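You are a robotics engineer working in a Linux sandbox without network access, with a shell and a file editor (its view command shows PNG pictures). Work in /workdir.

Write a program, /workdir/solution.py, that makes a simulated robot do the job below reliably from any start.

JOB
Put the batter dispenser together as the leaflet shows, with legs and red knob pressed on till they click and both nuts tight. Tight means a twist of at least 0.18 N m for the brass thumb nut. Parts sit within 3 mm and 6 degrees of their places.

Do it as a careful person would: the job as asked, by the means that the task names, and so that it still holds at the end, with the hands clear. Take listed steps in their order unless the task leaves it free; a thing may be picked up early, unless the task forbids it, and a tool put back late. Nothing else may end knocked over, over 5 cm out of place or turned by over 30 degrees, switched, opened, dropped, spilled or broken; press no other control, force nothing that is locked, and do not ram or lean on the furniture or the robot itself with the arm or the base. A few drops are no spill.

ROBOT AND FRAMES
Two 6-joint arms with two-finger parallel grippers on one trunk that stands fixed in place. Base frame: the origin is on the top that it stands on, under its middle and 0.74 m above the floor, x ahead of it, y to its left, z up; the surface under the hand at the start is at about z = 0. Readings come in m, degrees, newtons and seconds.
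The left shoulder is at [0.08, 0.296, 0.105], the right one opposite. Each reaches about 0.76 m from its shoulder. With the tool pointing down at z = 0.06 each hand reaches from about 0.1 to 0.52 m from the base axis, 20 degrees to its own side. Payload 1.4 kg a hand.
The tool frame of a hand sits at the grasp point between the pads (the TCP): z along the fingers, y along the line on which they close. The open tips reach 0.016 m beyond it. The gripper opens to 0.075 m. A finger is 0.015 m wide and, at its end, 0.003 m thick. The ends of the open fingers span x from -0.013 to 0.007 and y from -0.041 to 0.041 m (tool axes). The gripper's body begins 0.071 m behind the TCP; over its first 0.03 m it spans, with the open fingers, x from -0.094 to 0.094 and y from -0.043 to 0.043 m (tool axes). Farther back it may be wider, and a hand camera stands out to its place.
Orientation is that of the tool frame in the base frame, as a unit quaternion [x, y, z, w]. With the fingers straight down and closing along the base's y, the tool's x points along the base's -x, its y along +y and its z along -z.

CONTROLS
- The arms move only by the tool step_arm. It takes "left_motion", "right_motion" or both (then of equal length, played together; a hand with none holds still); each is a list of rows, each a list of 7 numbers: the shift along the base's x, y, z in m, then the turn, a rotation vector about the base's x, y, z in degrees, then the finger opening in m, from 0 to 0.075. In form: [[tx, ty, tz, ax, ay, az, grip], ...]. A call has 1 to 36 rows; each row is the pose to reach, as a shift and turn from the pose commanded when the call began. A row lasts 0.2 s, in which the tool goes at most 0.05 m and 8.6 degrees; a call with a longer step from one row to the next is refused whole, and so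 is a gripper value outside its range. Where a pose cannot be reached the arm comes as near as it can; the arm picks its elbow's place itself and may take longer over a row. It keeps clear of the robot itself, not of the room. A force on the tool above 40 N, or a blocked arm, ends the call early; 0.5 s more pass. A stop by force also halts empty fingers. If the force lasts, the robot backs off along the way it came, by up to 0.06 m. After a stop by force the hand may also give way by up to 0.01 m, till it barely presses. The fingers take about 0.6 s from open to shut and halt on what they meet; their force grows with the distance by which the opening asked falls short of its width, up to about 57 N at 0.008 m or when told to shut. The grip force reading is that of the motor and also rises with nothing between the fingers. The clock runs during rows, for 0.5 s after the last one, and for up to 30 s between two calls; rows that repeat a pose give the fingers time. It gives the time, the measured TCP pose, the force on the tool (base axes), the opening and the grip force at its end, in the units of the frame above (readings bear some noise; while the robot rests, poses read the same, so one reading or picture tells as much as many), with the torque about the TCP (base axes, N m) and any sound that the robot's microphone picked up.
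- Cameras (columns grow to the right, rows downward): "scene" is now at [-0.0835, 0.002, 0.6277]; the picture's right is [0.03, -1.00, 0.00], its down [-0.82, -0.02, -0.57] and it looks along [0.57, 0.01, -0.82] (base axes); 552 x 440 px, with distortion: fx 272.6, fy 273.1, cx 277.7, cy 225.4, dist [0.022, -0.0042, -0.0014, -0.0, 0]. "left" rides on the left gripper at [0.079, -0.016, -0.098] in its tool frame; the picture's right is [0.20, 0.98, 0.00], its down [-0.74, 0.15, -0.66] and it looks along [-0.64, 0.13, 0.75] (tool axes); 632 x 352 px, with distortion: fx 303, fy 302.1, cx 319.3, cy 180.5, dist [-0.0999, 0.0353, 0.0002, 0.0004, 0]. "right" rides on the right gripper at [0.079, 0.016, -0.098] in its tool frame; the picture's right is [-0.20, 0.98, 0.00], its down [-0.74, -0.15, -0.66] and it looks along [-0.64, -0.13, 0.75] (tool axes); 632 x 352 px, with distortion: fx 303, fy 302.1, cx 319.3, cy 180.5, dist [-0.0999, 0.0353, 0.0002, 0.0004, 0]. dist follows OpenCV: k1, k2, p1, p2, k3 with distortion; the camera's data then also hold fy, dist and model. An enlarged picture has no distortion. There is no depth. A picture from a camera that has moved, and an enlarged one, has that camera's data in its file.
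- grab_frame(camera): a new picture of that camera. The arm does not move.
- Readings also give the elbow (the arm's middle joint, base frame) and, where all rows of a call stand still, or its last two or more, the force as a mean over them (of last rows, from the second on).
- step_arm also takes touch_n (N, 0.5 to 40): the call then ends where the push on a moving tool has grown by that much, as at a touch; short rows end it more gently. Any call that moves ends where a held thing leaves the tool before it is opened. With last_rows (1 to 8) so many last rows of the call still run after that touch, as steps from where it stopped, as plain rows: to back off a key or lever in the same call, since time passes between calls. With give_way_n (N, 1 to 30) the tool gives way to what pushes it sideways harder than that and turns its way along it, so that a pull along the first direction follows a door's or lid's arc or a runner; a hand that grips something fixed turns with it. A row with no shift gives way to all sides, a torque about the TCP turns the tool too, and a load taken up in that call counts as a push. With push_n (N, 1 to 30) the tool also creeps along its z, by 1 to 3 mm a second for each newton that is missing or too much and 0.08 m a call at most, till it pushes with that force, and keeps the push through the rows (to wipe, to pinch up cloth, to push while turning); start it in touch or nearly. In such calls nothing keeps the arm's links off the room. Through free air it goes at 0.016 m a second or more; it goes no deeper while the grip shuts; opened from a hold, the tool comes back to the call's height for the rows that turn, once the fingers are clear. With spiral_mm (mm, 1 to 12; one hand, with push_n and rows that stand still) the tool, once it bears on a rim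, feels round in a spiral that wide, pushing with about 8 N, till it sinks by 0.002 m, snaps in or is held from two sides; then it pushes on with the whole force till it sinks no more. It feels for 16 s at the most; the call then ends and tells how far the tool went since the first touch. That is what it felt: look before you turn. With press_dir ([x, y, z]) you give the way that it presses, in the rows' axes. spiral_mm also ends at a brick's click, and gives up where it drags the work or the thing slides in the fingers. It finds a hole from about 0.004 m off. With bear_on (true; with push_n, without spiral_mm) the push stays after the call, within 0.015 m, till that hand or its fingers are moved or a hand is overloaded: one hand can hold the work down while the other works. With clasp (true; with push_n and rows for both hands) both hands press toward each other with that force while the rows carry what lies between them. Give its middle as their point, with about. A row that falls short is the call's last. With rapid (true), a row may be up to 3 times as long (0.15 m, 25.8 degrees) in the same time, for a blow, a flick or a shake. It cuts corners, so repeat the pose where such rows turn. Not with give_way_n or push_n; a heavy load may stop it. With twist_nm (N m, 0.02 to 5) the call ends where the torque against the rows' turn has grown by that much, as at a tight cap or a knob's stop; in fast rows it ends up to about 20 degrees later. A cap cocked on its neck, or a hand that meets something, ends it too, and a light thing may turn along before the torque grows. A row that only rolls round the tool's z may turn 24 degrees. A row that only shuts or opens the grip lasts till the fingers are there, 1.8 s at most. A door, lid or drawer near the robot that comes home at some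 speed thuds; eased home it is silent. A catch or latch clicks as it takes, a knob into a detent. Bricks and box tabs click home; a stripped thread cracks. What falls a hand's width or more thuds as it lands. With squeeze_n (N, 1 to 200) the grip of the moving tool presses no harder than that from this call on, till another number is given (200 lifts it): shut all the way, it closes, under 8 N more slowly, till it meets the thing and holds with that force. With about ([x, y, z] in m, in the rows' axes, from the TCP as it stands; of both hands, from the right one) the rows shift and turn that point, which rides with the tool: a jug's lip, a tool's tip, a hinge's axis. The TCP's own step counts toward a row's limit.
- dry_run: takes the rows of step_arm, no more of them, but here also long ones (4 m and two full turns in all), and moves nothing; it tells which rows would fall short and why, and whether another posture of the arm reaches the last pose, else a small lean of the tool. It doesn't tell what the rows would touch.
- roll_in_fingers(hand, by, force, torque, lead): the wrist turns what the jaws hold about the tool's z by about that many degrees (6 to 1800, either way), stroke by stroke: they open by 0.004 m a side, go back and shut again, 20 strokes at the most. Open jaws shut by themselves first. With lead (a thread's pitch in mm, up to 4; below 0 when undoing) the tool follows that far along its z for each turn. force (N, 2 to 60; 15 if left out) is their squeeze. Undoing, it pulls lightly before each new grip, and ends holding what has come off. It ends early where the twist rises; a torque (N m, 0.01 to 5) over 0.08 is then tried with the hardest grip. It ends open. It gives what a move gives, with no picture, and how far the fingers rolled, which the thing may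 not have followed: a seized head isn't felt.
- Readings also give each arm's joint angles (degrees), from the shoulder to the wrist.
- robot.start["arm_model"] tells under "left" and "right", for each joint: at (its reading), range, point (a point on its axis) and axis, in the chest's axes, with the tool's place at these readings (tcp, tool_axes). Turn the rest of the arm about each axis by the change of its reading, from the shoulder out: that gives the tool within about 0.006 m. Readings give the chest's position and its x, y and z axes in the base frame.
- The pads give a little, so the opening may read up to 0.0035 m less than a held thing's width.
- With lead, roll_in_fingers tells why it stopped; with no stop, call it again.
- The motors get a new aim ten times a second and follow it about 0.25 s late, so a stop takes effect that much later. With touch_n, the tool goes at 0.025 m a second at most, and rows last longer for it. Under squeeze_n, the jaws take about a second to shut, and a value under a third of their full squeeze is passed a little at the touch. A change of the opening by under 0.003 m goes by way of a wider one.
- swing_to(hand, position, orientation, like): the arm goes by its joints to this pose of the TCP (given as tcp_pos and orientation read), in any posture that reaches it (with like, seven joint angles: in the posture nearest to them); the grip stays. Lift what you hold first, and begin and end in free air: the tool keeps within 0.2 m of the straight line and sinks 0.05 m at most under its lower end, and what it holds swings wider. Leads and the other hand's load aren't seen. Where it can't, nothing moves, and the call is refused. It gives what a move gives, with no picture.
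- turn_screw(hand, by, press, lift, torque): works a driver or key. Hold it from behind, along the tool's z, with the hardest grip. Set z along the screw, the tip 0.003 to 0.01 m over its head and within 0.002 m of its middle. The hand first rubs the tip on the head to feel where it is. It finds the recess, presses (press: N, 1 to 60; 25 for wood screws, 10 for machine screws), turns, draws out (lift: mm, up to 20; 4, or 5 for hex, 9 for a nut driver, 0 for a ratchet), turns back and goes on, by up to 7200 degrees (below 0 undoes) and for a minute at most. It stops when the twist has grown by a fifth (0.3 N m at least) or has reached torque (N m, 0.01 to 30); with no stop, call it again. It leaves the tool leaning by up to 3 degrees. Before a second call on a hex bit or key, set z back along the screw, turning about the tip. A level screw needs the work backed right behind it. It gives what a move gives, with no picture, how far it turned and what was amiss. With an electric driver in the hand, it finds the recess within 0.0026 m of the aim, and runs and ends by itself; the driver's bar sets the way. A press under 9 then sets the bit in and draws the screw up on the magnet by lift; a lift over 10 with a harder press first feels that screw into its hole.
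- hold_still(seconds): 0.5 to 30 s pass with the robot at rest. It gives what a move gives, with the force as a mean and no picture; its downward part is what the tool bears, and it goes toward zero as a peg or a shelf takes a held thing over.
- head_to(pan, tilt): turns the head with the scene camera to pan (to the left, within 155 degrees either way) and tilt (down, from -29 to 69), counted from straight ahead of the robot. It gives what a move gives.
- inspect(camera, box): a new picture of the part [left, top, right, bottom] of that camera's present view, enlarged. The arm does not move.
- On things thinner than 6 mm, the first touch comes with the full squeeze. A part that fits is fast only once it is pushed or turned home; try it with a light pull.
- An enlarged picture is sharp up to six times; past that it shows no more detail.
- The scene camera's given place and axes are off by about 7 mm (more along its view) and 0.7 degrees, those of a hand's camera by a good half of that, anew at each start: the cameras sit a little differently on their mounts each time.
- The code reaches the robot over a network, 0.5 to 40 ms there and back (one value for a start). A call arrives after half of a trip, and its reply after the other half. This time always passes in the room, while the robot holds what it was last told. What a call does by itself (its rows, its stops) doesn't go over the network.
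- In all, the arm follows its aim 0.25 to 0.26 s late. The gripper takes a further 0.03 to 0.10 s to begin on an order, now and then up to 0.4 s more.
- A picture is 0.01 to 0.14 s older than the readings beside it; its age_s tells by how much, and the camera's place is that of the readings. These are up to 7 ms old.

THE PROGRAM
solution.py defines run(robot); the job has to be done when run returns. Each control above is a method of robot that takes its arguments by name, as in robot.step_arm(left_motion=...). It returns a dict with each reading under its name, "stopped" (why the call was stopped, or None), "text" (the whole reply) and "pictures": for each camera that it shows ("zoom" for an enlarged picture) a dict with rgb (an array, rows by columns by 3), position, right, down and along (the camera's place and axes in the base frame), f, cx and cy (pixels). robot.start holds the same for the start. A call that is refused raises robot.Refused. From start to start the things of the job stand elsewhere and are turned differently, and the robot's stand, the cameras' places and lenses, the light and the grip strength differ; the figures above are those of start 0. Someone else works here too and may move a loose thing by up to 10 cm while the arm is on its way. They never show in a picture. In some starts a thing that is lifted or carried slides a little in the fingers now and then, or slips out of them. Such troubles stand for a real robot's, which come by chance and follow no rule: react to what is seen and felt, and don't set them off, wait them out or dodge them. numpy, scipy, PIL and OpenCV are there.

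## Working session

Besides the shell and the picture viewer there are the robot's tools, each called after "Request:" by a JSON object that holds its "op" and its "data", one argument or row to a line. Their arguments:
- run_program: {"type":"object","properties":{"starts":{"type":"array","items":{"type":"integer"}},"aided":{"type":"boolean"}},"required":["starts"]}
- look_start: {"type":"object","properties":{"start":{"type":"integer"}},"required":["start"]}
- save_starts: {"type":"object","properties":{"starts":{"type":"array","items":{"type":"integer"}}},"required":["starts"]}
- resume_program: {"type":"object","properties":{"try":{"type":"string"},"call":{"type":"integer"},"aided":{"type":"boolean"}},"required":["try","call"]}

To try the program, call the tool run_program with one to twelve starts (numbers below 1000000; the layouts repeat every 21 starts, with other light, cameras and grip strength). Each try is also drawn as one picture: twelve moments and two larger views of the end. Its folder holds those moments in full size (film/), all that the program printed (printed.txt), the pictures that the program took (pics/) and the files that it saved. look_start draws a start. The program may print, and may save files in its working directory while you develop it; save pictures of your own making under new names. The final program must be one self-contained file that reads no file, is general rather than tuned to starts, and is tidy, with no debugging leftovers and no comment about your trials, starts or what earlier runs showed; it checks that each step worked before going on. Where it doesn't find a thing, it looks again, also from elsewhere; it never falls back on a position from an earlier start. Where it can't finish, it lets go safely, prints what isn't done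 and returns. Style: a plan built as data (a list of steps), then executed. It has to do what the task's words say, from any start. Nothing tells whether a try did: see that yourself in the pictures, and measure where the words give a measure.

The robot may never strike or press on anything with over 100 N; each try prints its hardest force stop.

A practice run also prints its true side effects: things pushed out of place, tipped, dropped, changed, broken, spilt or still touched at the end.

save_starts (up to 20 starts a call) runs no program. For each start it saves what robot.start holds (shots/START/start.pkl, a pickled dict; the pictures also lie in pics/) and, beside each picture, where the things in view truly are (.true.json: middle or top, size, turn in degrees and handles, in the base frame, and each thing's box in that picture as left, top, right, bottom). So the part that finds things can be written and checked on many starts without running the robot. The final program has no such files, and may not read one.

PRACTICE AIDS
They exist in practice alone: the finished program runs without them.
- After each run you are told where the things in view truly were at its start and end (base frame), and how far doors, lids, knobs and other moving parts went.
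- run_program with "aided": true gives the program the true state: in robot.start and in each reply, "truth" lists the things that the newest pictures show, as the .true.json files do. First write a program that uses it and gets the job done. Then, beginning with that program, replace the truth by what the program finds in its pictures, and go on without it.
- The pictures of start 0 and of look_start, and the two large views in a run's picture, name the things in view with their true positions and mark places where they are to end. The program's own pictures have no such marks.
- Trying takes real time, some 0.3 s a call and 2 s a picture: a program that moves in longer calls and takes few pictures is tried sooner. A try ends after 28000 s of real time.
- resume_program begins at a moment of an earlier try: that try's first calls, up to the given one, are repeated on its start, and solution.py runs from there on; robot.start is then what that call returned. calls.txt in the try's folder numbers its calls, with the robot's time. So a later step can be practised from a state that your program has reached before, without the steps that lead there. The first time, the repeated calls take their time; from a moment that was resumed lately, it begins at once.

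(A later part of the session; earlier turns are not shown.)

Request:
{"op": "run_program", "data": {
  "starts": [42,43,44,45,46,47,48,49,50,58,61,62],
  "aided": true
}}

```text
start 42: the program ran to its end; ended at 1492 s after 849 calls; force stops 0; side effects: none; picture: runs/032_start42/film.png
truly, at the start (base frame, m): dispenser base middle [0.255, -0.029, 0.012], turned -108.0 degrees; drip cup middle [0.282, 0.394, 0.018], turned 159.0 degrees; carrier ring middle [0.257, 0.241, 0.014], turned -72.0 degrees; batter funnel middle [0.52, -0.265, 0.07], turned -127.0 degrees; valve plunger middle [0.435, 0.16, 0.078], turned -81.0 degrees; guide bar middle [0.354, -0.339, 0.005], turned -79.0 degrees; dispenser leg middle [0.412, 0.302, 0.075], turned -81.0 degrees; dispenser leg middle [0.419, 0.255, 0.075], turned -81.0 degrees; dispenser leg middle [0.427, 0.207, 0.075], turned -81.0 degrees; brass thumb nut middle [0.086, -0.142, 0.007], turned 37.0 degrees; brass thumb nut middle [0.274, -0.259, 0.007], turned 61.0 degrees; red plunger knob middle [0.426, -0.09, 0.013], turned 143.0 degrees; drying block middle [0.423, 0.231, 0.011], turned -81.0 degrees; funnel rest middle [0.547, -0.229, 0.038], turned -117.0 degrees; dispenser leaflet middle [0.614, 0.341, 0.133], turned -93.0 degrees
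truly, at the end (base frame, m): dispenser base middle [0.255, -0.028, 0.012], turned -107.0 degrees; drip cup middle [0.246, -0.025, 0.028], turned 82.0 degrees; carrier ring middle [0.254, -0.029, 0.144], turned -107.0 degrees; batter funnel middle [0.234, -0.067, 0.137], turned -108.0 degrees; valve plunger middle [0.247, -0.025, 0.146], turned -96.0 degrees; guide bar middle [0.247, -0.025, 0.187], turned 163.0 degrees; dispenser leg middle [0.312, -0.046, 0.077], turned -42.0 degrees; dispenser leg middle [0.198, -0.077, 0.077], turned -78.0 degrees; dispenser leg middle [0.236, 0.044, 0.077], turned -68.0 degrees; brass thumb nut middle [0.189, -0.006, 0.199], turned 47.0 degrees; brass thumb nut middle [0.305, -0.043, 0.199], turned 17.0 degrees; red plunger knob middle [0.247, -0.025, 0.223], turned 146.0 degrees
DONE

start 43: the program ran to its end; ended at 1566 s after 871 calls; force stops 0; side effects: none; picture: runs/032_start43/film.png
truly, at the start (base frame, m): dispenser base middle [0.432, 0.051, 0.012], turned -91.0 degrees; drip cup middle [0.332, 0.498, 0.018], turned 8.0 degrees; carrier ring middle [0.262, 0.302, 0.014], turned -78.0 degrees; batter funnel middle [0.497, -0.238, 0.07], turned -118.0 degrees; valve plunger middle [0.43, 0.247, 0.078], turned -103.0 degrees; guide bar middle [0.189, 0.08, 0.005], turned 112.0 degrees; dispenser leg middle [0.463, 0.387, 0.075], turned -103.0 degrees; dispenser leg middle [0.452, 0.34, 0.075], turned -103.0 degrees; dispenser leg middle [0.441, 0.293, 0.075], turned -103.0 degrees; brass thumb nut middle [0.233, -0.055, 0.007], turned 86.0 degrees; brass thumb nut middle [0.278, -0.036, 0.007], turned 91.0 degrees; funnel rest middle [0.518, -0.199, 0.038], turned -108.0 degrees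; drying block middle [0.447, 0.317, 0.011], turned -103.0 degrees; dispenser leaflet middle [0.616, 0.366, 0.133], turned -91.0 degrees
truly, at the end (base frame, m): dispenser base middle [0.431, 0.051, 0.012], turned -92.0 degrees; drip cup middle [0.422, 0.051, 0.028], turned -63.0 degrees; carrier ring middle [0.431, 0.05, 0.144], turned -92.0 degrees; batter funnel middle [0.421, 0.006, 0.137], turned -91.0 degrees; valve plunger middle [0.423, 0.05, 0.146], turned -130.0 degrees; guide bar middle [0.422, 0.051, 0.187], turned 178.0 degrees; dispenser leg middle [0.39, -0.011, 0.077], turned -151.0 degrees; dispenser leg middle [0.394, 0.116, 0.077], turned -141.0 degrees; brass thumb nut middle [0.483, 0.049, 0.199], turned 111.0 degrees; brass thumb nut middle [0.361, 0.052, 0.199], turned 26.0 degrees; red plunger knob middle [0.423, 0.05, 0.223], turned 14.0 degrees
14 left hand out of reach, approached as far as the arm can
DONE

start 44: the program ran to its end; ended at 1627 s after 916 calls; force stops 0; side effects: none; picture: runs/032_start44/film.png
truly, at the start (base frame, m): dispenser base middle [0.349, 0.239, 0.012], turned 86.0 degrees; drip cup middle [0.174, 0.226, 0.018], turned -167.0 degrees; carrier ring middle [0.148, 0.488, 0.014], turned 59.0 degrees; batter funnel middle [0.37, -0.055, 0.07], turned -100.0 degrees; valve plunger middle [0.352, 0.446, 0.078], turned -114.0 degrees; guide bar middle [0.146, 0.04, 0.005], turned 26.0 degrees; dispenser leg middle [0.411, 0.578, 0.075], turned -114.0 degrees; dispenser leg middle [0.391, 0.534, 0.075], turned -114.0 degrees; dispenser leg middle [0.371, 0.49, 0.075], turned -114.0 degrees; brass thumb nut middle [0.274, -0.21, 0.007], turned 55.0 degrees; brass thumb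 nut middle [0.219, -0.094, 0.007], turned 177.0 degrees; red plunger knob middle [0.287, 0.104, 0.013], turned 122.0 degrees; drying block middle [0.381, 0.512, 0.011], turned -114.0 degrees; funnel rest middle [0.377, -0.012, 0.038], turned -90.0 degrees; dispenser leaflet middle [0.57, 0.552, 0.133], turned -88.0 degrees
truly, at the end (base frame, m): dispenser base middle [0.349, 0.239, 0.012], turned 86.0 degrees; drip cup middle [0.36, 0.237, 0.028], turned -101.0 degrees; carrier ring middle [0.35, 0.24, 0.144], turned 85.0 degrees; batter funnel middle [0.363, 0.282, 0.137], turned 85.0 degrees; valve plunger middle [0.359, 0.238, 0.146], turned -128.0 degrees; guide bar middle [0.358, 0.237, 0.187], turned 175.0 degrees; dispenser leg middle [0.383, 0.172, 0.077], turned -34.0 degrees; dispenser leg middle [0.289, 0.243, 0.077], turned -154.0 degrees; brass thumb nut middle [0.298, 0.243, 0.199], turned 109.0 degrees; brass thumb nut middle [0.42, 0.233, 0.199], turned -114.0 degrees; red plunger knob middle [0.359, 0.238, 0.223], turned 87.0 degrees
7 left hand out of reach, approached as far as the arm can
DONE

start 45: the program ran to its end; ended at 832 s after 481 calls; force stops 0; side effects: none; picture: runs/032_start45/film.png
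truly, at the start (base frame, m): dispenser base middle [0.417, -0.23, 0.012], turned -166.0 degrees; drip cup middle [0.35, 0.188, 0.018], turned 168.0 degrees; carrier ring middle [0.195, -0.032, 0.014], turned -104.0 degrees; batter funnel middle [0.434, -0.483, 0.07], turned -113.0 degrees; valve plunger middle [0.436, -0.029, 0.078], turned -95.0 degrees; guide bar middle [0.181, -0.27, 0.005], turned 44.0 degrees; dispenser leg middle [0.449, 0.115, 0.075], turned -95.0 degrees; dispenser leg middle [0.445, 0.067, 0.075], turned -95.0 degrees; dispenser leg middle [0.441, 0.019, 0.075], turned -95.0 degrees; brass thumb nut middle [0.155, -0.498, 0.007], turned -57.0 degrees; red plunger knob middle [0.282, -0.652, 0.013], turned -77.0 degrees; funnel rest middle [0.452, -0.442, 0.038], turned -103.0 degrees; drying block middle [0.443, 0.043, 0.011], turned -95.0 degrees; dispenser leaflet middle [0.631, 0.136, 0.133], turned -90.0 degrees
truly, at the end (base frame, m): dispenser base middle [0.417, -0.23, 0.012], turned -166.0 degrees; drip cup middle [0.415, -0.221, 0.028], turned 71.0 degrees; carrier ring middle [0.416, -0.23, 0.144], turned -166.0 degrees; batter funnel middle [0.372, -0.23, 0.137], turned -166.0 degrees; valve plunger middle [0.416, -0.219, 0.146], turned -87.0 degrees; guide bar middle [0.243, -0.082, 0.005], turned 70.0 degrees; dispenser leg middle [0.469, -0.176, 0.077], turned -145.0 degrees; dispenser leg middle [0.346, -0.206, 0.077], turned -107.0 degrees; brass thumb nut middle [0.155, -0.498, 0.007], turned -57.0 degrees; red plunger knob middle [0.282, -0.652, 0.013], turned -77.0 degrees
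9 the bar is not where it was
9 right hand out of reach, approached as far as the arm can
9 right hand out of reach, approached as far as the arm can
9 the bar has to be gripped anew
9 the bar is not where it was
9 no clear way for the right arm
FAILED 9

start 46: the program ran to its end; ended at 1001 s after 595 calls; force stops 0; side effects: none; picture: runs/032_start46/film.png
truly, at the start (base frame, m): dispenser base middle [0.261, 0.156, 0.012], turned 83.0 degrees; drip cup middle [0.395, 0.565, 0.018], turned -6.0 degrees; carrier ring middle [0.259, 0.409, 0.014], turned 125.0 degrees; batter funnel middle [0.511, -0.198, 0.07], turned -95.0 degrees; valve plunger middle [0.449, 0.19, 0.078], turned -93.0 degrees; guide bar middle [0.486, 0.084, 0.005], turned -1.0 degrees; dispenser leg middle [0.457, 0.334, 0.075], turned -93.0 degrees; dispenser leg middle [0.454, 0.286, 0.075], turned -93.0 degrees; dispenser leg middle [0.452, 0.238, 0.075], turned -93.0 degrees; brass thumb nut middle [0.342, -0.361, 0.007], turned 160.0 degrees; brass thumb nut middle [0.363, -0.208, 0.007], turned -167.0 degrees; red plunger knob middle [0.287, -0.206, 0.013], turned -169.0 degrees; funnel rest middle [0.515, -0.154, 0.038], turned -85.0 degrees; drying block middle [0.453, 0.262, 0.011], turned -93.0 degrees; dispenser leaflet middle [0.626, 0.458, 0.133], turned -89.0 degrees
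truly, at the end (base frame, m): dispenser base middle [0.261, 0.155, 0.012], turned 83.0 degrees; drip cup middle [0.272, 0.154, 0.028], turned -84.0 degrees; carrier ring middle [0.262, 0.157, 0.144], turned 83.0 degrees; batter funnel middle [0.278, 0.199, 0.137], turned 84.0 degrees; valve plunger middle [0.273, 0.154, 0.146], turned -60.0 degrees; guide bar middle [0.273, 0.154, 0.187], turned -6.0 degrees; dispenser leg middle [0.292, 0.087, 0.077], turned -58.0 degrees; dispenser leg middle [0.308, 0.213, 0.077], turned -126.0 degrees; dispenser leg middle [0.201, 0.163, 0.077], turned -46.0 degrees; brass thumb nut middle [0.342, -0.361, 0.007], turned 160.0 degrees; brass thumb nut middle [0.212, 0.161, 0.201], turned 178.0 degrees; red plunger knob middle [0.287, -0.206, 0.013], turned -169.0 degrees
11 the fingers have missed the nut
11 the fingers have missed the nut
11 out of the right arm's reach
11 out of the right arm's reach
11 out of the right arm's reach
11 out of the right arm's reach
FAILED 11

start 47: the program ran to its end; ended at 1451 s after 817 calls; force stops 0; side effects: none; picture: runs/032_start47/film.png
truly, at the start (base frame, m): dispenser base middle [0.176, 0.089, 0.012], turned 176.0 degrees; drip cup middle [0.301, 0.467, 0.018], turned -141.0 degrees; carrier ring middle [0.228, 0.306, 0.014], turned -48.0 degrees; batter funnel middle [0.545, -0.136, 0.07], turned -98.0 degrees; valve plunger middle [0.442, 0.287, 0.078], turned -96.0 degrees; guide bar middle [0.407, 0.125, 0.005], turned 68.0 degrees; dispenser leg middle [0.457, 0.43, 0.075], turned -96.0 degrees; dispenser leg middle [0.452, 0.382, 0.075], turned -96.0 degrees; dispenser leg middle [0.447, 0.335, 0.075], turned -96.0 degrees; brass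 thumb nut middle [0.43, -0.233, 0.007], turned -79.0 degrees; brass thumb nut middle [0.266, -0.085, 0.007], turned -109.0 degrees; red plunger knob middle [0.127, -0.147, 0.013], turned -137.0 degrees; funnel rest middle [0.552, -0.092, 0.038], turned -88.0 degrees; drying block middle [0.45, 0.359, 0.011], turned -96.0 degrees; dispenser leaflet middle [0.625, 0.415, 0.133], turned -90.0 degrees
truly, at the end (base frame, m): dispenser base middle [0.176, 0.089, 0.012], turned 176.0 degrees; drip cup middle [0.177, 0.098, 0.028], turned 135.0 degrees; carrier ring middle [0.176, 0.091, 0.144], turned 176.0 degrees; batter funnel middle [0.134, 0.103, 0.137], turned 175.0 degrees; valve plunger middle [0.179, 0.099, 0.146], turned -129.0 degrees; guide bar middle [0.178, 0.099, 0.187], turned 85.0 degrees; dispenser leg middle [0.172, 0.03, 0.077], turned 175.0 degrees; dispenser leg middle [0.116, 0.134, 0.077], turned -165.0 degrees; brass thumb nut middle [0.184, 0.161, 0.199], turned -23.0 degrees; brass thumb nut middle [0.173, 0.039, 0.199], turned -160.0 degrees; red plunger knob middle [0.179, 0.099, 0.223], turned -52.0 degrees
DONE

start 48: the program ran to its end; ended at 1529 s after 849 calls; force stops 0; side effects: none; picture: runs/032_start48/film.png
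truly, at the start (base frame, m): dispenser base middle [0.4, 0.085, 0.012], turned -97.0 degrees; drip cup middle [0.334, 0.517, 0.018], turned -77.0 degrees; carrier ring middle [0.219, 0.34, 0.014], turned -84.0 degrees; batter funnel middle [0.476, -0.147, 0.07], turned -96.0 degrees; valve plunger middle [0.383, 0.233, 0.078], turned -112.0 degrees; guide bar middle [0.089, -0.152, 0.005], turned -51.0 degrees; dispenser leg middle [0.438, 0.366, 0.075], turned -112.0 degrees; dispenser leg middle [0.419, 0.322, 0.075], turned -112.0 degrees; dispenser leg middle [0.401, 0.277, 0.075], turned -112.0 degrees; brass thumb nut middle [0.178, 0.062, 0.007], turned -26.0 degrees; brass thumb nut middle [0.161, -0.04, 0.007], turned -160.0 degrees; red plunger knob middle [0.286, -0.254, 0.013], turned -52.0 degrees; drying block middle [0.41, 0.3, 0.011], turned -112.0 degrees; funnel rest middle [0.481, -0.102, 0.038], turned -86.0 degrees; dispenser leaflet middle [0.6, 0.457, 0.133], turned -87.0 degrees
truly, at the end (base frame, m): dispenser base middle [0.4, 0.085, 0.012], turned -97.0 degrees; drip cup middle [0.391, 0.086, 0.028], turned -154.0 degrees; carrier ring middle [0.399, 0.083, 0.144], turned -97.0 degrees; batter funnel middle [0.385, 0.04, 0.137], turned -96.0 degrees; valve plunger middle [0.391, 0.084, 0.146], turned -112.0 degrees; guide bar middle [0.391, 0.084, 0.187], turned 174.0 degrees; dispenser leg middle [0.46, 0.077, 0.077], turned -67.0 degrees; dispenser leg middle [0.353, 0.026, 0.077], turned -68.0 degrees; dispenser leg middle [0.368, 0.152, 0.077], turned -36.0 degrees; brass thumb nut middle [0.451, 0.077, 0.199], turned -53.0 degrees; brass thumb nut middle [0.33, 0.09, 0.199], turned -138.0 degrees; red plunger knob middle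 [0.391, 0.084, 0.223], turned -18.0 degrees
DONE

start 49: the program ran to its end; ended at 811 s after 571 calls; force stops 0; side effects: none; picture: runs/032_start49/film.png
truly, at the start (base frame, m): dispenser base middle [0.523, 0.082, 0.012], turned -90.0 degrees; drip cup middle [0.297, 0.515, 0.018], turned 17.0 degrees; carrier ring middle [0.207, 0.369, 0.014], turned 93.0 degrees; batter funnel middle [0.398, -0.23, 0.07], turned -91.0 degrees; valve plunger middle [0.373, 0.21, 0.078], turned -92.0 degrees; guide bar middle [0.227, 0.21, 0.005], turned -169.0 degrees; dispenser leg middle [0.379, 0.354, 0.075], turned -92.0 degrees; dispenser leg middle [0.377, 0.306, 0.075], turned -92.0 degrees; dispenser leg middle [0.375, 0.258, 0.075], turned -92.0 degrees; brass thumb nut middle [0.309, -0.059, 0.007], turned -95.0 degrees; brass thumb nut middle [0.138, 0.105, 0.007], turned -144.0 degrees; red plunger knob middle [0.32, 0.122, 0.013], turned 137.0 degrees; drying block middle [0.376, 0.282, 0.011], turned -92.0 degrees; funnel rest middle [0.399, -0.185, 0.038], turned -81.0 degrees; dispenser leaflet middle [0.548, 0.45, 0.133], turned -85.0 degrees
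truly, at the end (base frame, m): dispenser base middle [0.523, 0.082, 0.012], turned -90.0 degrees; drip cup middle [0.514, 0.082, 0.028], turned -32.0 degrees; carrier ring middle [0.523, 0.081, 0.144], turned -90.0 degrees; batter funnel middle [0.514, 0.036, 0.137], turned -90.0 degrees; valve plunger middle [0.514, 0.081, 0.146], turned -149.0 degrees; guide bar middle [0.229, 0.164, 0.01], turned -166.0 degrees; dispenser leg middle [0.583, 0.082, 0.077], turned -70.0 degrees; dispenser leg middle [0.483, 0.019, 0.077], turned -51.0 degrees; dispenser leg middle [0.483, 0.146, 0.077], turned -19.0 degrees; brass thumb nut middle [0.309, -0.059, 0.007], turned -95.0 degrees; brass thumb nut middle [0.138, 0.105, 0.007], turned -144.0 degrees; red plunger knob middle [0.32, 0.122, 0.013], turned 137.0 degrees
9 stopped in row 9 (left hand): the held thing left the tool; the comman
9 the bar is not where it was
9 the bar is not where it was
9 the bar is not where it was
9 the bar is not where it was
9 the bar is not where it was
FAILED 9

start 50: the program ran to its end; ended at 1515 s after 866 calls; force stops 0; side effects: none; picture: runs/032_start50/film.png
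truly, at the start (base frame, m): dispenser base middle [0.331, 0.138, 0.012], turned -100.0 degrees; drip cup middle [0.377, 0.538, 0.018], turned 27.0 degrees; carrier ring middle [0.161, 0.465, 0.014], turned 64.0 degrees; batter funnel middle [0.43, -0.143, 0.07], turned -89.0 degrees; valve plunger middle [0.401, 0.295, 0.078], turned -88.0 degrees; guide bar middle [0.121, -0.086, 0.005], turned 60.0 degrees; dispenser leg middle [0.395, 0.439, 0.075], turned -88.0 degrees; dispenser leg middle [0.397, 0.391, 0.075], turned -88.0 degrees; dispenser leg middle [0.399, 0.343, 0.075], turned -88.0 degrees; brass thumb nut middle [0.322, -0.196, 0.007], turned 115.0 degrees; brass thumb nut middle [0.252, -0.077, 0.007], turned 50.0 degrees; red plunger knob middle [0.107, 0.143, 0.013], turned -6.0 degrees; funnel rest middle [0.429, -0.099, 0.038], turned -79.0 degrees; drying block middle [0.398, 0.367, 0.011], turned -88.0 degrees; dispenser leaflet middle [0.552, 0.44, 0.133], turned -92.0 degrees
truly, at the end (base frame, m): dispenser base middle [0.331, 0.138, 0.012], turned -100.0 degrees; drip cup middle [0.32, 0.139, 0.028], turned -63.0 degrees; carrier ring middle [0.33, 0.137, 0.144], turned -100.0 degrees; batter funnel middle [0.313, 0.094, 0.137], turned -99.0 degrees; valve plunger middle [0.32, 0.138, 0.146], turned -92.0 degrees; guide bar middle [0.32, 0.138, 0.187], turned 170.0 degrees; dispenser leg middle [0.281, 0.082, 0.077], turned -60.0 degrees; dispenser leg middle [0.303, 0.207, 0.077], turned -36.0 degrees; brass thumb nut middle [0.38, 0.128, 0.199], turned 115.0 degrees; brass thumb nut middle [0.26, 0.148, 0.199], turned -16.0 degrees; red plunger knob middle [0.32, 0.138, 0.223], turned -43.0 degrees
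13 the fingers have missed the nut
13 the fingers have missed the nut
DONE

start 58: the program ran to its end; ended at 1461 s after 828 calls; force stops 0; side effects: none; picture: runs/032_start58/film.png
truly, at the start (base frame, m): dispenser base middle [0.272, 0.068, 0.012], turned 4.0 degrees; drip cup middle [0.344, 0.543, 0.018], turned -35.0 degrees; carrier ring middle [0.246, 0.305, 0.014], turned -60.0 degrees; batter funnel middle [0.421, -0.244, 0.07], turned -90.0 degrees; valve plunger middle [0.433, 0.221, 0.078], turned -88.0 degrees; guide bar middle [0.361, -0.078, 0.005], turned 167.0 degrees; dispenser leg middle [0.428, 0.365, 0.075], turned -88.0 degrees; dispenser leg middle [0.43, 0.317, 0.075], turned -88.0 degrees; dispenser leg middle [0.431, 0.269, 0.075], turned -88.0 degrees; brass thumb nut middle [0.26, -0.158, 0.007], turned -146.0 degrees; brass thumb nut middle [0.281, -0.413, 0.007], turned 140.0 degrees; red plunger knob middle [0.501, -0.012, 0.013], turned 92.0 degrees; drying block middle [0.431, 0.293, 0.011], turned -88.0 degrees; funnel rest middle [0.421, -0.199, 0.038], turned -80.0 degrees; dispenser leaflet middle [0.579, 0.35, 0.133], turned -90.0 degrees
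truly, at the end (base frame, m): dispenser base middle [0.272, 0.068, 0.012], turned 4.0 degrees; drip cup middle [0.274, 0.058, 0.028], turned -122.0 degrees; carrier ring middle [0.274, 0.068, 0.144], turned 4.0 degrees; batter funnel middle [0.319, 0.063, 0.137], turned 4.0 degrees; valve plunger middle [0.275, 0.059, 0.146], turned -95.0 degrees; guide bar middle [0.274, 0.059, 0.187], turned 95.0 degrees; dispenser leg middle [0.339, 0.033, 0.077], turned -96.0 degrees; dispenser leg middle [0.212, 0.024, 0.077], turned -156.0 degrees; dispenser leg middle [0.268, 0.128, 0.077], turned -126.0 degrees; brass thumb nut middle [0.27, 0.12, 0.199], turned 163.0 degrees; brass thumb nut middle [0.279, -0.002, 0.199], turned 137.0 degrees; red plunger knob middle [0.275, 0.059, 0.223], turned 106.0 degrees
DONE

start 61: the program ran to its end; ended at 1679 s after 1033 calls; force stops 0; side effects: doser bridge is still touched; picture: runs/032_start61/film.png
truly, at the start (base frame, m): dispenser base middle [0.388, 0.137, 0.012], turned 177.0 degrees; drip cup middle [0.228, 0.366, 0.018], turned -147.0 degrees; carrier ring middle [0.143, 0.141, 0.014], turned 90.0 degrees; batter funnel middle [0.455, -0.188, 0.07], turned -74.0 degrees; valve plunger middle [0.424, 0.326, 0.078], turned -80.0 degrees; guide bar middle [0.546, 0.128, 0.005], turned 73.0 degrees; dispenser leg middle [0.4, 0.468, 0.075], turned -80.0 degrees; dispenser leg middle [0.408, 0.421, 0.075], turned -80.0 degrees; dispenser leg middle [0.416, 0.373, 0.075], turned -80.0 degrees; brass thumb nut middle [0.053, -0.116, 0.007], turned 167.0 degrees; brass thumb nut middle [0.189, -0.129, 0.007], turned -117.0 degrees; red plunger knob middle [0.117, -0.149, 0.013], turned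 161.0 degrees; funnel rest middle [0.442, -0.146, 0.038], turned -64.0 degrees; drying block middle [0.412, 0.397, 0.011], turned -80.0 degrees; dispenser leaflet middle [0.616, 0.446, 0.133], turned -92.0 degrees
truly, at the end (base frame, m): dispenser base middle [0.388, 0.137, 0.012], turned 178.0 degrees; drip cup middle [0.39, 0.147, 0.028], turned 141.0 degrees; carrier ring middle [0.388, 0.137, 0.144], turned 178.0 degrees; batter funnel middle [0.345, 0.148, 0.137], turned 177.0 degrees; valve plunger middle [0.389, 0.145, 0.146], turned -78.0 degrees; guide bar middle [0.328, -0.368, 0.516], turned -16.0 degrees; dispenser leg middle [0.453, 0.174, 0.077], turned -122.0 degrees; dispenser leg middle [0.386, 0.077, 0.077], turned -43.0 degrees; dispenser leg middle [0.327, 0.179, 0.077], turned -132.0 degrees; brass thumb nut middle [0.053, -0.116, 0.007], turned 167.0 degrees; brass thumb nut middle [0.189, -0.129, 0.007], turned -117.0 degrees; red plunger knob middle [0.117, -0.149, 0.013], turned 161.0 degrees
9 the bar doesn't go home
9 the bar doesn't go home
9 the bar doesn't go home
9 the bar doesn't go home
9 the bar doesn't go home
9 the bar doesn't go home
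FAILED 9

start 62: the program ran to its end; ended at 874 s after 546 calls; force stops 0; side effects: none; picture: runs/032_start62/film.png
truly, at the start (base frame, m): dispenser base middle [0.298, 0.247, 0.012], turned -86.0 degrees; drip cup middle [0.23, 0.627, 0.018], turned -133.0 degrees; carrier ring middle [0.067, 0.452, 0.014], turned 77.0 degrees; batter funnel middle [0.44, -0.009, 0.07], turned -119.0 degrees; valve plunger middle [0.427, 0.479, 0.078], turned -65.0 degrees; guide bar middle [0.18, 0.035, 0.005], turned -80.0 degrees; dispenser leg middle [0.366, 0.61, 0.075], turned -65.0 degrees; dispenser leg middle [0.387, 0.566, 0.075], turned -65.0 degrees; dispenser leg middle [0.407, 0.523, 0.075], turned -65.0 degrees; brass thumb nut middle [0.085, -0.106, 0.007], turned 97.0 degrees; brass thumb nut middle [0.241, -0.075, 0.007], turned -40.0 degrees; red plunger knob middle [0.16, -0.145, 0.013], turned 18.0 degrees; drying block middle [0.397, 0.544, 0.011], turned -65.0 degrees; funnel rest middle [0.462, 0.029, 0.038], turned -109.0 degrees; dispenser leaflet middle [0.579, 0.55, 0.133], turned -90.0 degrees
truly, at the end (base frame, m): dispenser base middle [0.298, 0.247, 0.012], turned -85.0 degrees; drip cup middle [0.289, 0.246, 0.028], turned 152.0 degrees; carrier ring middle [0.067, 0.452, 0.014], turned 77.0 degrees; batter funnel middle [0.44, -0.009, 0.07], turned -119.0 degrees; valve plunger middle [0.427, 0.479, 0.078], turned -65.0 degrees; guide bar middle [0.18, 0.035, 0.005], turned -80.0 degrees; dispenser leg middle [0.358, 0.252, 0.077], turned -112.0 degrees; dispenser leg middle [0.263, 0.181, 0.077], turned -46.0 degrees; dispenser leg middle [0.254, 0.307, 0.077], turned -78.0 degrees; brass thumb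 nut middle [0.085, -0.106, 0.007], turned 97.0 degrees; brass thumb nut middle [0.241, -0.075, 0.007], turned -40.0 degrees; red plunger knob middle [0.16, -0.145, 0.013], turned 18.0 degrees
6 the ring is not where it was
6 the ring is not where it was
6 the ring is not where it was
6 the ring is not where it was
6 the ring is not where it was
6 the ring is not where it was
FAILED 6
```

```bash
cd /workdir
cat src/80_skills.py
```

```text
# ---------------------------------------------------------------- taking and leaving parts

ROUND_PARTS = ("cup", "leg", "plunger", "nut", "knob")
VIEW_WIDTH = {"cup": 0.09, "leg": 0.2, "ring": 0.16, "funnel": 0.2, "plunger": 0.2, "bar": 0.13, "nut": 0.05,
              "knob": 0.05}


def spot(table, arm, thing, point, mm):
    """Finds a thing with the hand's camera, some `mm` from where it is thought to be."""
    view = arm.look(point, VIEW_WIDTH[thing.kind] + 4 * mm * MM)
    group = [thing] if thing.fitted else table.group(thing)
    solids = [s.moved(inv(thing.T)) for t in group for s in t.solids()]
    round_, first = len(group) == 1 and thing.kind in ROUND_PARTS, mm > 5
    cover = doubt((mm, mm, min(0.6 * mm, 6)), (0.5, 0.5, 0.1 if round_ else min(mm / 2, 5)))
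    guesses = turned(thing.T, (0, -8, 8, -16, 16) if first and thing.kind not in ROUND_PARTS else (0,))
    sight = view.locate(solids, guesses, cover, 3 * mm * MM, table.blockers(arm, group), 5)
    seen = sight.score > (0.47 if mm > 10 or first and thing.kind == "ring" else FAINT)
    if seen:
        level = thing.T if thing.fitted else shifted(thing.T, between(thing.T, sight.T) * [1, 1, 0, 0, 0, 1])
        arm.local, move = level @ inv(sight.T) @ arm.local, level @ inv(thing.T)
        for t in group:
            t.T = move @ t.T
    return seen


def holds(arm, kind):
    width = arm.value("gripper_width")
    return abs(width - HANDLING[kind].width) < 0.004 and width > 0.0012


def backed(T, distance):
    return T @ pose(-distance * UP)


def hover(table, arm, thing, grasp):
    """Takes the open hand to where it has a grasp straight ahead."""
    arm.opening, far = HANDLING[thing.kind].opening, 0.045
    while far < 0.13:
        q = arm.solve(backed(thing.T @ grasp, far + 0.015))
        if slack(q) < 5 or table.clearance(arm, [q], arm.opening, [thing])[0][0] < 0.012:
            break
        far += 0.015
    table.reach(arm, backed(thing.T @ grasp, far))


def close_in(table, arm, thing, grasp):
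    """Brings the open fingers round a thing by sight. Of a rod, little may show from afar."""
    for spreads, backs in (((7, 18), (0.04,)), ((5,), (0.02, 0.008)), ((2,), (0.003, 0)), ((1.5,), ())):
        needed = backs and (len(spreads) == 1 or thing.kind not in ("leg", "plunger"))
        seen = thing.sure and any(spot(table, arm, thing, (thing.T @ grasp)[:3, 3], mm) for mm in spreads)
        if not thing.sure or needed and not seen:
            raise table.miss(thing)
        for back in backs:
            arm.shift(backed(thing.T @ grasp, back))
    arm.settle(thing.T @ grasp)


def grip(table, arm, thing, grasp):
    arm.jaws(0.0)
    if not holds(arm, thing.kind):
        let_go(arm, thing.kind)
        raise table.miss(thing)
    off = untwist(inv(arm.tool()) @ thing.T @ grasp)
    arm.held, arm.grip = thing, twist(off * [1, 0, 1, 0, 1, 0]) @ inv(grasp)


def take_over(table, giver, hold):
    """Takes a part out of the other hand."""
    thing, grasp = giver.held, pose(R=rz(hold.turns[0])) @ hold.grasp
    thing.T, giver.held = giver.tool() @ giver.grip, None
    try:
        hover(table, hold.arm, thing, grasp)
        close_in(table, hold.arm, thing, grasp)
        grip(table, hold.arm, thing, grasp)
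    except Setback:
        giver.held, thing.sure = thing, True
        raise
    let_go(giver, thing.kind)


def let_go(arm, kind):
    arm.jaws(HANDLING[kind].opening)
    arm.held = None
    arm.shift(arm.tool() @ BACK_OFF)


def release(arm):
    arm.held.T = arm.tool() @ arm.grip
    let_go(arm, arm.held.kind)


def height(arm, goal):
    return (arm.tool() @ arm.grip)[2, 3] - goal[2, 3]


def line_up(table, arm, goal, entry, look):
    """Brings the held part down until it is about to enter its place, measuring on the way."""
    for clear in ((0.02, 0.012, 0.008), (0.004, 0.002)):
        if height(arm, goal) < entry + 0.012 and clear[-1] > 0.005:
            continue
        if not measure(table, arm, look()):
            raise Setback(f"the {arm.held.kind} is not seen in the hand")
        for gap in clear:
            if height(arm, goal) > entry + gap or gap < 0.01:
                arm.shift(raised(goal, entry + gap) @ inv(arm.grip))
    for _ in range(3):
        off = between(arm.tool() @ arm.grip, goal)
        if norm(off[:2]) > 0.8 * MM:
            arm.shift(raised(goal, height(arm, goal)) @ inv(arm.grip))


def enter(arm, goal, entry):
    """Lowers the held part lightly into the mouth of its place. If it lands on the rim instead, it
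    rubs round in growing circles. Tells whether it has dropped in."""
    low = raised(arm.aimed(), entry - 0.006 - height(arm, goal))
    arm.glide(low, 0.1)
    landed = arm.tool()
    for radius in (1.8 * MM, 3 * MM, 4.2 * MM):
        if height(arm, goal) < entry - 0.003:
            break
        circle = [pose(radius * rz(a)[:, 0]) @ low for a in range(0, 391, 30)] + [low] * 2
        arm.send([chain(arm.side, arm.solve(T))[3] for T in circle])
    found = between(landed, arm.tool())[:3] * [1, 1, 0]
    if norm(found) > MM:
        arm.glide(pose(found) @ low)
    return height(arm, goal) < entry - 0.003


def press(arm, goal, seat):
    """Lowers the held part home, and presses harder while it has not come there."""
    start, way = arm.aimed(), height(arm, goal)
    for beyond in np.array(seat.pushes) * MM:
        if not (arm.rig.clicked() if seat.clicks else height(arm, goal) < 1.2 * MM):
            arm.glide(raised(start, -way - beyond), 0.1)
        if beyond > 0.005 and height(arm, goal) > 0.006:
            break
    return arm.rig.clicked() if seat.clicks else height(arm, goal) < 3.5 * MM


def relax(arm):
    """Takes the push off the tool."""
    arm.glide(arm.tool())


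def withdraw(arm, goal, clear):
    """Lifts the held part straight up until it is `clear` over its goal."""
    relax(arm)
    arm.shift(raised(arm.tool(), max(clear - height(arm, goal), 0)))


def lay_down(arm, spot):
    """Lowers the held part until the table bears it, at a spot or just as it hangs, and lets go."""
    thing, T = arm.held, arm.tool() @ arm.grip
    if spot is None:
        spot = raised(T, -apply(T, skin(thing.kind))[:, 2].min())
    arm.glide(shifted(arm.aimed(), between(arm.tool(), raised(spot, -0.012) @ inv(arm.grip))), 0.1)
    relax(arm)
    release(arm)
    thing.T = pose(thing.T[:3, 3] * [1, 1, 0] + spot[2, 3] * UP, align(thing.T[:3, 2], spot[:3, 2]) @ thing.T[:3, :3])


def misplaced(T, goal, margin):
    """Whether a part lies farther from its goal than `margin` times 3 mm or 6 degrees."""
    return norm(between(goal, T)[:3]) > margin * 3 * MM or lean(inv(goal) @ T) > margin * 6


def insert(table, arm, goal, seat, look):
    """Tries once to bring the held part home; tells whether it is there."""
    arm.rig.heard = ""
    for entry in seat.entries:
        line_up(table, arm, goal, entry, look)
        if not enter(arm, goal, entry):
            return False
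    if not press(arm, goal, seat):
        return False
    relax(arm)
    if not seat.clicks:
        measure(table, arm, look())
    return seat.clicks or height(arm, goal) < 2.5 * MM and not misplaced(arm.held.T, goal, 2)


# ---------------------------------------------------------------- screwing a nut down

TIGHT = 0.3
THREAD = 6.2 * MM
MOST_TURNS = 10


def widest_swing(table, nut):
    """The arm and grasp that can turn a nut farthest in one stroke, and the angle of that stroke."""
    options, grasps = [], HANDLING["nut"].grasps
    for arm in table.rig.arms:
        turns = heading(nut.T[:3, 3] - shoulder(arm.side)) + np.arange(90, -91, -6)
        for grasp, merits in zip(grasps, rate(table, arm, nut, Site(nut.T, 0.004), grasps, turns)):
            for run in np.split(np.arange(len(turns)), np.flatnonzero(merits < 0.3)):
                run = turns[run[merits[run] >= 0.3]]
                if len(run) > 4:
                    options.append((arm, pose(R=rz(run[0])) @ grasp, run[0] - run[-1], tilt_of(grasp)))
    if not options:
        raise Setback("no room to turn the nut")
    return max(options, key=lambda o: o[2] - 1.5 * abs(o[3] - 42))[:3]


def screw_down(table, arm, nut, grasp, swing):
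    """Turns a nut stroke by stroke, the tilted hand swinging round its axis, until two strokes in a
    row meet the twist of a tight nut. The fingers stand open round the nut before and after."""
    axis, drift = arm.aimed() @ inv(grasp), np.zeros(3)

    def stroke(first, last, sink=0.0, **options):
        shares = np.linspace(first, last, 2 + int(20 * abs(last - first)))
        poses = [pose(k * drift - sink * UP) @ axis @ pose(R=rz(-k * swing)) @ grasp for k in shares]
        return arm.follow([arm.solve(T) for T in poses], 0.8 if sink else 1.0, **options)

    def offset():
        between_pads = pose((arm.tool() @ inv(grasp))[:3, 3])
        view = arm.look(between_pads[:3, 3] + 0.006 * UP, 0.06)
        sight = view.locate(SHAPES["nut"], view.depths(between_pads, 0.005), doubt(3, 0.3), 0.01,
                            table.blockers(arm, [nut]), 5)
        if sight.score < FAINT:
            raise Setback("the nut is not between the fingers")
        return sight.T[:3, 3] - between_pads[:3, 3]

    stroke(0, 1)
    drift = offset()
    stroke(1, 0)
    torques, tight = [], 0
    for _ in range(int(MOST_TURNS * 360 / swing)):
        off = offset()
        axis = pose(0.8 * off) @ axis
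        if norm(off) > 1.2 * MM:
            stroke(0, 0)
        arm.jaws(0.0)
        if not holds(arm, "nut"):
            raise Setback("the fingers have missed the nut")
        stopped = stroke(0, 1, 1.5 * MM, twist_nm=TIGHT)
        torques.append(arm.value("ft_torque")[2])
        tight = tight + 1 if stopped or torques[-1] - min(np.median(torques), 0.15) > TIGHT else 0
        share, now = 1, arm.aimed() @ inv(grasp)
        if stopped:
            share = np.clip(-wrap(heading((inv(axis) @ now)[:3, 0])) / swing, 0, 1)
            axis = pose(now[:3, 3] - share * drift + 1.5 * MM * UP, axis[:3, :3])
        arm.jaws(HANDLING["nut"].opening)
        if tight == 2:
            return
        stroke(share, 0)
    raise Setback("the nut doesn't get tight")
```

```bash
cd /workdir; cat src/90_plan.py
```

```text
# ---------------------------------------------------------------- the job

# Where the parts belong, in the base's frame (millimetres, and a turn).
PLACES = {
    "base": [(0, 0, 0, 0)], "cup": [(0, 0, 10.4, 0)], "leg": [(*s, 12, 0) for s in SOCKETS],
    "ring": [(0, 0, 129.3, 0)], "funnel": [(0, 0, 66.3, 0)], "plunger": [(0, 0, 71.6, 0)],
    "bar": [(0, 0, 181.3, 90)], "nut": [(*s, 191.4 + THREAD / MM, 0) for s in STUDS], "knob": [(0, 0, 209.6, 0)],
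}
# How a part is set in: what it sits on, the heights over its place at which it meets that and from
# which it is lowered, the things to aim by, the width and height of the view that shows them, how
# many millimetres beyond its place the soft arm aims, push by push, and whether it clicks.
Seat = namedtuple("Seat", "on entries drop anchors width lift pushes clicks")
LIGHT, FIRM = (2, 8), (3, 10, 18, 28, 40)
SEATS = {
    "cup": Seat("base", (0.005,), 0.03, ("base",), 0.17, 0.005, LIGHT, False),
    "leg": Seat("base", (0.012,), 0.038, ("base", "cup"), 0.15, 0.022, FIRM, True),
    "ring": Seat("base", (0.012,), 0.035, ("base", "cup", "leg"), 0.24, -0.018, LIGHT, False),
    "funnel": Seat("ring", (0.015,), 0.085, ("ring",), 0.22, 0.085, LIGHT, False),
    "plunger": Seat("funnel", (0.018,), 0.125, ("funnel",), 0.2, 0.11, LIGHT, False),
    "bar": Seat("funnel", (0.038, 0.023), 0.056, ("funnel", "plunger"), 0.17, 0.018, LIGHT, False),
    "nut": Seat("funnel", (0.0057,), 0.026, ("funnel", "plunger", "bar"), 0.1, -0.002, (1,), False),
    "knob": Seat("plunger", (0.01,), 0.03, ("funnel", "plunger", "bar", "nut"), 0.14, 0.0, FIRM, True),
}
STANDS = {
    "funnel": Seat("rest", (0.015,), 0.09, ("rest",), 0.22, 0.085, LIGHT, False),
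    "leg": Seat("block", (0.012,), 0.038, ("block",), 0.25, 0.012, LIGHT, False),
    "plunger": Seat("block", (0.018,), 0.042, ("block",), 0.25, 0.018, LIGHT, False),
}
# Poses on a stand in which a part can be left for a while; small parts can be gripped more aslant from there.
PERCHES = {"funnel": turned(pose(), range(0, 360, 15)), "leg": LEGS_IN_BLOCK, "plunger": [PLUNGER_IN_BLOCK],
           **dict.fromkeys(("nut", "knob"), [pose([x, 0, 0.022]) for x in (-0.048, 0, 0.048)])}
FREE_SPOTS = list(product(np.arange(0.14, 0.56, 0.05), np.arange(-0.24, 0.25, 0.06)))
MEETINGS = [pose(p, rz(yaw)) for p in product((0.24, 0.32, 0.4), (-0.16, -0.08, 0, 0.08, 0.16), (0.13, 0.19, 0.25))
            for yaw in (70, 90, 110)]
GOOD_HOLD = 0.3


def places(kind):
    return [pose(np.array(p[:3]) * MM, rz(p[3])) for p in PLACES[kind]]


def upright(T):
    return pose(T[:3, 3], rz(heading(T[:3, 0])))


class Job:
    def __init__(self, robot):
        self.rig = Rig(robot)
        self.table = Table(self.rig)
        self.survey = Survey(self.table)
        self.noted = set()

    def count(self, what):
        """How many there are by now of what a step of the plan brings about."""
        if what == "calibrated arm":
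            return sum(bool(arm.records) for arm in self.rig.arms)
        if what == "tight nut":
            return sum(nut.tight for nut in self.table.all("nut", True))
        return len(self.table.all(what, True)) + (what in self.noted)

    def holder(self):
        return next((arm for arm in self.rig.arms if arm.held), None)

    def know(self, *kinds):
        """Makes sure that the base and a loose thing of each of the kinds are where the table has them."""
        def lacking():
            return self.survey.missing(["base"]) + [k for k in kinds if not self.loose(k)]

        self.survey.glance()
        if lacking():
            self.survey.update(["base", *kinds])
        if lacking():
            raise Setback(f"can't find the {lacking()[0]}")

    def loose(self, kind):
        return [t for t in self.table.all(kind, False) if t.sure]

    def goals(self, kind):
        """The places that are still open for a part; of a leg's, the one farthest from the block."""
        table, on = self.table, SEATS[kind].on
        under = table.all(on, True)[0].T @ inv(places(on)[0])
        goals = [upright(under @ T) for T in places(kind)]
        goals = [g for g in goals if all(norm(g[:3, 3] - t.T[:3, 3]) > 0.03 for t in table.all(kind, True))]
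        if kind == "leg":
            start = shoulder(np.sign(table.all("block")[0].T[1, 3]))
            return [max(goals, key=lambda g: norm(g[:3, 3] - start))]
        return goals

    def built(self):
        """The dispenser as it will stand, up to the plunger."""
        base = self.table.all("base")[0].T
        return [Thing(kind, base @ T, True) for kind in ("leg", "ring", "funnel", "plunger") for T in places(kind)]

    def roomy(self, thing, poses, others):
        """The poses, at most 30, in which a part has most room."""
        points = np.array([apply(T, skin(thing.kind)) for T in poses])
        room = gaps(np.pad(points, ((0, 0), (0, 0), (0, 1))), others + FEET).min(1)
        order = np.argsort(-room - self.table.random.uniform(0, 0.01, len(room)))
        return [poses[i] for i in order if room[i] > 0.02][:30]

    def spots(self, thing):
        """Poses in which a part can be left for a while, on the table and on its stand."""
        table, found = self.table, []
        if thing.kind not in STANDS:
            yaws = (0,) if thing.kind in ROUND_PARTS else (0, 45, 90, 135)
            others = table.solids([thing]) + [s for t in self.built() for s in t.solids()]
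            found += self.roomy(thing, [pose([x, y, 0], rz(yaw)) for x, y in FREE_SPOTS for yaw in yaws], others)
        for stand in table.all(RIDES_ON.get(thing.kind, "block")) if thing.kind in PERCHES else ():
            found += self.roomy(thing, [stand.T @ T for T in PERCHES[thing.kind]], table.solids([thing, stand]))
        return found

    @contextmanager
    def foreseeing(self):
        """For the time being, the table holds the dispenser as it will stand."""
        now, built = self.table.things, self.built()
        self.table.things = [t for t in now if all(t.kind != part.kind for part in built)] + built
        yield
        self.table.things = now

    def hold_for(self, thing, start, goal=None, drop=None):
        sites = [Site(start, HANDLING[thing.kind].lift)]
        if goal is not None:
            sites.append(Site(goal, drop or SEATS[thing.kind].drop))
        return best_hold(self.table, thing, sites, self.rig.arms)

    def choose(self, kind):
        """The part, hold and goal that serve best for the next part of a kind."""
        options = [(thing, self.hold_for(thing, thing.T, goal), goal)
                   for goal in self.goals(kind) for thing in self.loose(kind)]
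        return max(options, key=lambda o: o[1].merit)

    def reachable(self, arm, poses, drop):
        """The one of some poses, turned as suits best, to which the part can be taken as it is held."""
        turns = HANDLING[arm.held.kind].turns
        merits = np.array([rate(self.table, arm, arm.held, Site(T, drop), [inv(arm.grip)], turns)[0] for T in poses])
        if len(poses) and merits.max() > 0:
            i, j = np.unravel_index(merits.argmax(), merits.shape)
            return poses[i] @ pose(R=rz(turns[j]))
        return None

    def fetch(self, thing, hold):
        table, arm = self.table, hold.arm
        grasp = pose(R=rz(hold.turns[0])) @ hold.grasp
        table.park(self.rig.other(arm))
        hover(table, arm, thing, grasp)
        self.survey.glance()
        close_in(table, arm, thing, grasp)
        grip(table, arm, thing, grasp)
        arm.shift(raised(arm.tool(), HANDLING[thing.kind].lift + 0.006))

    def views(self, cameras, goal, seat):
        anchors = [t for kind in seat.anchors for t in self.table.all(kind, kind not in RIDES_ON.values())]
        return anchored(self.table, cameras, anchors, goal[:3, 3] + UP * seat.lift, seat.width)

    def watch(self, arm, goal, seat, poses):
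        """Posts the other arm beside a goal; returns a function that takes anchored views of the goal."""
        watcher = post_watcher(self.table, arm, goal[:3, 3] + UP * (seat.lift + 0.006), poses)
        return lambda: self.views([*watcher, arm, self.rig.head], goal, seat)

    def set_in(self, arm, goal, seat):
        """Carries the held part to its goal, sets it in by sight, and measures where it has come to rest."""
        table, thing, end = self.table, arm.held, goal @ inv(arm.grip)
        table.reach(arm, raised(end, seat.drop))
        look = self.watch(arm, goal, seat, [arm.tool(), end, end @ BACK_OFF])
        try:
            for _ in range(4):
                if insert(table, arm, goal, seat, look):
                    break
                withdraw(arm, goal, seat.entries[0] + 0.016)
            else:
                raise Setback(f"the {thing.kind} doesn't go home")
        except Setback:
            withdraw(arm, goal, seat.drop)
            raise
        release(arm)
        thing.T, thing.fitted = goal, seat is SEATS[thing.kind]
        found = goal if seat.clicks else find_standing(table, thing, look())
        if found is None:
            thing.fitted = thing.sure = False
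            raise Setback(f"the {thing.kind} has not stayed in its place")
        if misplaced(found, goal, 1.5):
            thing.T, thing.fitted = found, False
            raise Setback(f"the {thing.kind} doesn't sit right")
        if thing.kind in ("cup", "ring", "funnel"):
            thing.T = found

    def set_aside(self, arm, spots=None):
        """Leaves the held part on its stand or on the table."""
        thing, stand = arm.held, STANDS.get(arm.held.kind)
        if stand:
            self.know(stand.on)
        spot = self.reachable(arm, spots or self.spots(thing), stand.drop if stand else 0.025)
        if spot is None:
            raise Setback(f"no room to put the {thing.kind} down")
        if stand:
            self.set_in(arm, spot, stand)
            self.table.miss(thing)
        else:
            self.table.reach(arm, raised(spot, 0.025) @ inv(arm.grip))
            lay_down(arm, spot)

    def put_by(self, thing, onward):
        """Moves a part to a spot that suits what comes next, as rated by `onward`; tells whether there is one."""
        lift, options = HANDLING[thing.kind].lift, []
        for spot in self.spots(thing):
            merit = onward(spot)
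            if merit > 0:
                hold = self.hold_for(thing, thing.T, spot, lift)
                options.append((min(hold.merit, merit), hold, spot))
                if options[-1][0] > 0.6:
                    break
        merit, hold, spot = max(options, key=lambda o: o[0], default=(0, None, None))
        if merit > 0:
            self.fetch(thing, hold)
            if thing.kind in STANDS:
                spot = min(self.spots(thing), key=lambda T: norm(T - spot), default=spot)
            self.set_aside(hold.arm, [spot])
        return merit > 0

    def hand_over(self, bar, goal):
        """Gets the bar into a hand that leans farther than it could over the table, by way of the other hand."""
        table, end = self.table, Site(goal, SEATS["bar"].drop)
        taker = best_hold(table, bar, [end], self.rig.arms, TAKING).arm or self.rig.arms[0]
        giver = self.rig.other(taker)

        def giving(*poses):
            return best_hold(table, bar, [Site(T, 0.02) for T in poses], [giver], GIVING)

        def taking(T):
            return best_hold(table, bar, [Site(T, 0.02), end], [taker], TAKING)

        meeting = max(self.roomy(bar, MEETINGS, table.solids([bar])),
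                      key=lambda T: min(giving(T).merit, taking(T).merit))
        if taking(meeting).arm and giving(bar.T, meeting).merit < GOOD_HOLD:
            self.put_by(bar, lambda T: giving(T, meeting).merit)
        hold = giving(bar.T, meeting)
        if not hold.arm or not taking(meeting).arm:
            raise Setback("no way to carry the bar")
        self.fetch(bar, hold)
        table.reach(giver, meeting @ pose(R=rz(hold.turns[1])) @ hold.grasp)
        hold = taking(giver.tool() @ giver.grip)
        if not hold.arm:
            raise Setback("no way to take the bar over")
        take_over(table, giver, hold)
        table.park(giver)

    def recover(self):
        """After a setback, notes what has left the fingers."""
        arm = self.holder()
        if arm and not holds(arm, arm.held.kind):
            arm.held.sure, arm.held = False, None

    def give_up(self):
        """Puts down what is held and takes the hands away, as far as that can be done."""
        for way in (self.set_aside, self.set_aside, lambda arm: lay_down(arm, None)):
            with suppress(Setback):
                self.recover()
                if self.holder():
                    way(self.holder())
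        for arm in self.rig.arms:
            with suppress(Setback):
                self.table.park(arm)

    # ---- the steps of the plan

    def get_ready(self, _):
        if not self.table.things:
            for arm in self.rig.arms:
                rise(arm)
        self.survey.update(["base"])
        self.know()
        for arm in self.rig.arms:
            if not arm.records:
                calibrate(self.table, arm)

    def make_room(self, what):
        """Moves small parts that could not be taken up once the dispenser stands beside them."""
        if self.holder():
            self.set_aside(self.holder())
        for kind in ("bar", "nut", "knob"):
            if self.survey.missing([kind]):
                self.survey.update([kind])
            for thing in self.loose(kind):
                def later(T):
                    with self.foreseeing():
                        return self.hold_for(thing, T).merit

                if later(thing.T) < min(0.8, self.hold_for(thing, thing.T).merit - 0.2):
                    self.put_by(thing, later)
        self.noted.add(what)

    def fit(self, kind):
        """Fetches a part, by way of a spot where it is gripped anew if need be, and sets it in."""
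        if not self.holder():
            self.know(kind)
            thing, hold, goal = self.choose(kind)
            if hold.merit < GOOD_HOLD and self.put_by(thing, lambda T: self.hold_for(thing, T, goal).merit):
                self.know(kind)
                thing, hold, goal = self.choose(kind)
            if hold.merit < GOOD_HOLD and kind == "bar":
                self.hand_over(thing, goal)
            elif hold.arm:
                self.fetch(thing, hold)
            else:
                raise Setback(f"no way to carry the {kind}")
        arm = self.holder()
        self.know()
        goal = self.reachable(arm, self.goals(kind), SEATS[kind].drop) if arm.held.kind == kind else None
        if goal is None:
            self.set_aside(arm)
            raise Setback(f"the {kind} has to be gripped anew")
        self.set_in(arm, goal, SEATS[kind])

    def tighten(self, _):
        """Screws down the nut that sits loose on its stud, and checks that it has come down on the bar."""
        table = self.table
        self.know()
        nut = next(t for t in table.all("nut", True) if not t.tight)
        nut.T = pose(nut.T[:3, 3])
        arm, grasp, swing = widest_swing(table, nut)
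        table.park(self.rig.other(arm))
        hover(table, arm, nut, grasp)
        if find_standing(table, nut, self.views([arm, self.rig.head], nut.T, SEATS["nut"])) is None:
            nut.fitted = nut.sure = False
            raise Setback("the nut has left its stud")
        close_in(table, arm, nut, grasp)
        try:
            screw_down(table, arm, nut, grasp, swing)
        finally:
            let_go(arm, "nut")
        seated = pose(np.r_[nut.T[:2, 3], table.all("bar")[0].T[2, 3] + 0.01])
        nut.T = raised(seated, 1.5 * MM)
        found = find_standing(table, nut, self.watch(arm, nut.T, SEATS["nut"], [arm.tool()])())
        if found is None or misplaced(found, seated, 0.8):
            nut.T[2, 3] = (nut.T if found is None else found)[2, 3]
            raise Setback("the nut has not come down on the bar")
        nut.T, nut.tight = seated, True

    def stand_back(self, what):
        for arm in self.rig.arms:
            self.table.park(arm)
        self.noted.add(what)


# A step is done once there are `count` of `what`.
Step = namedtuple("Step", "title action what count")
PLAN = [
    Step("find the base and calibrate the arms", Job.get_ready, "calibrated arm", 2),
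    Step("set the cup into its seat", Job.fit, "cup", 1),
    Step("clear the room round the base", Job.make_room, "room", 1),
    *[Step(f"press in leg {n}", Job.fit, "leg", n) for n in (1, 2, 3)],
    Step("lay the ring on the legs", Job.fit, "ring", 1),
    Step("hang the funnel in the ring", Job.fit, "funnel", 1),
    Step("stand the plunger in the funnel", Job.fit, "plunger", 1),
    Step("lay the bar over plunger and studs", Job.fit, "bar", 1),
    Step("set nut 1 on its stud", Job.fit, "nut", 1),
    Step("tighten nut 1", Job.tighten, "tight nut", 1),
    Step("set nut 2 on its stud", Job.fit, "nut", 2),
    Step("tighten nut 2", Job.tighten, "tight nut", 2),
    Step("press on the knob", Job.fit, "knob", 1),
    Step("take the hands away", Job.stand_back, "hands clear", 1),
]
ATTEMPTS = 6


def run(robot):
    """Takes the first step that is not done, again and again; after a setback it looks and tries anew."""
    job, attempts = Job(robot), Counter()
    while left := [step for step in PLAN if job.count(step.what) < step.count]:
        step = left[0]
        attempts[step] += 1
        if attempts[step] > ATTEMPTS:
            job.give_up()
            print("Not done:", "; ".join(step.title for step in left))
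            return
        try:
            step.action(job, step.what)
        except Setback as setback:
            print(f"{step.title}: {setback}")
            job.recover()
    print("The dispenser is assembled.")
```

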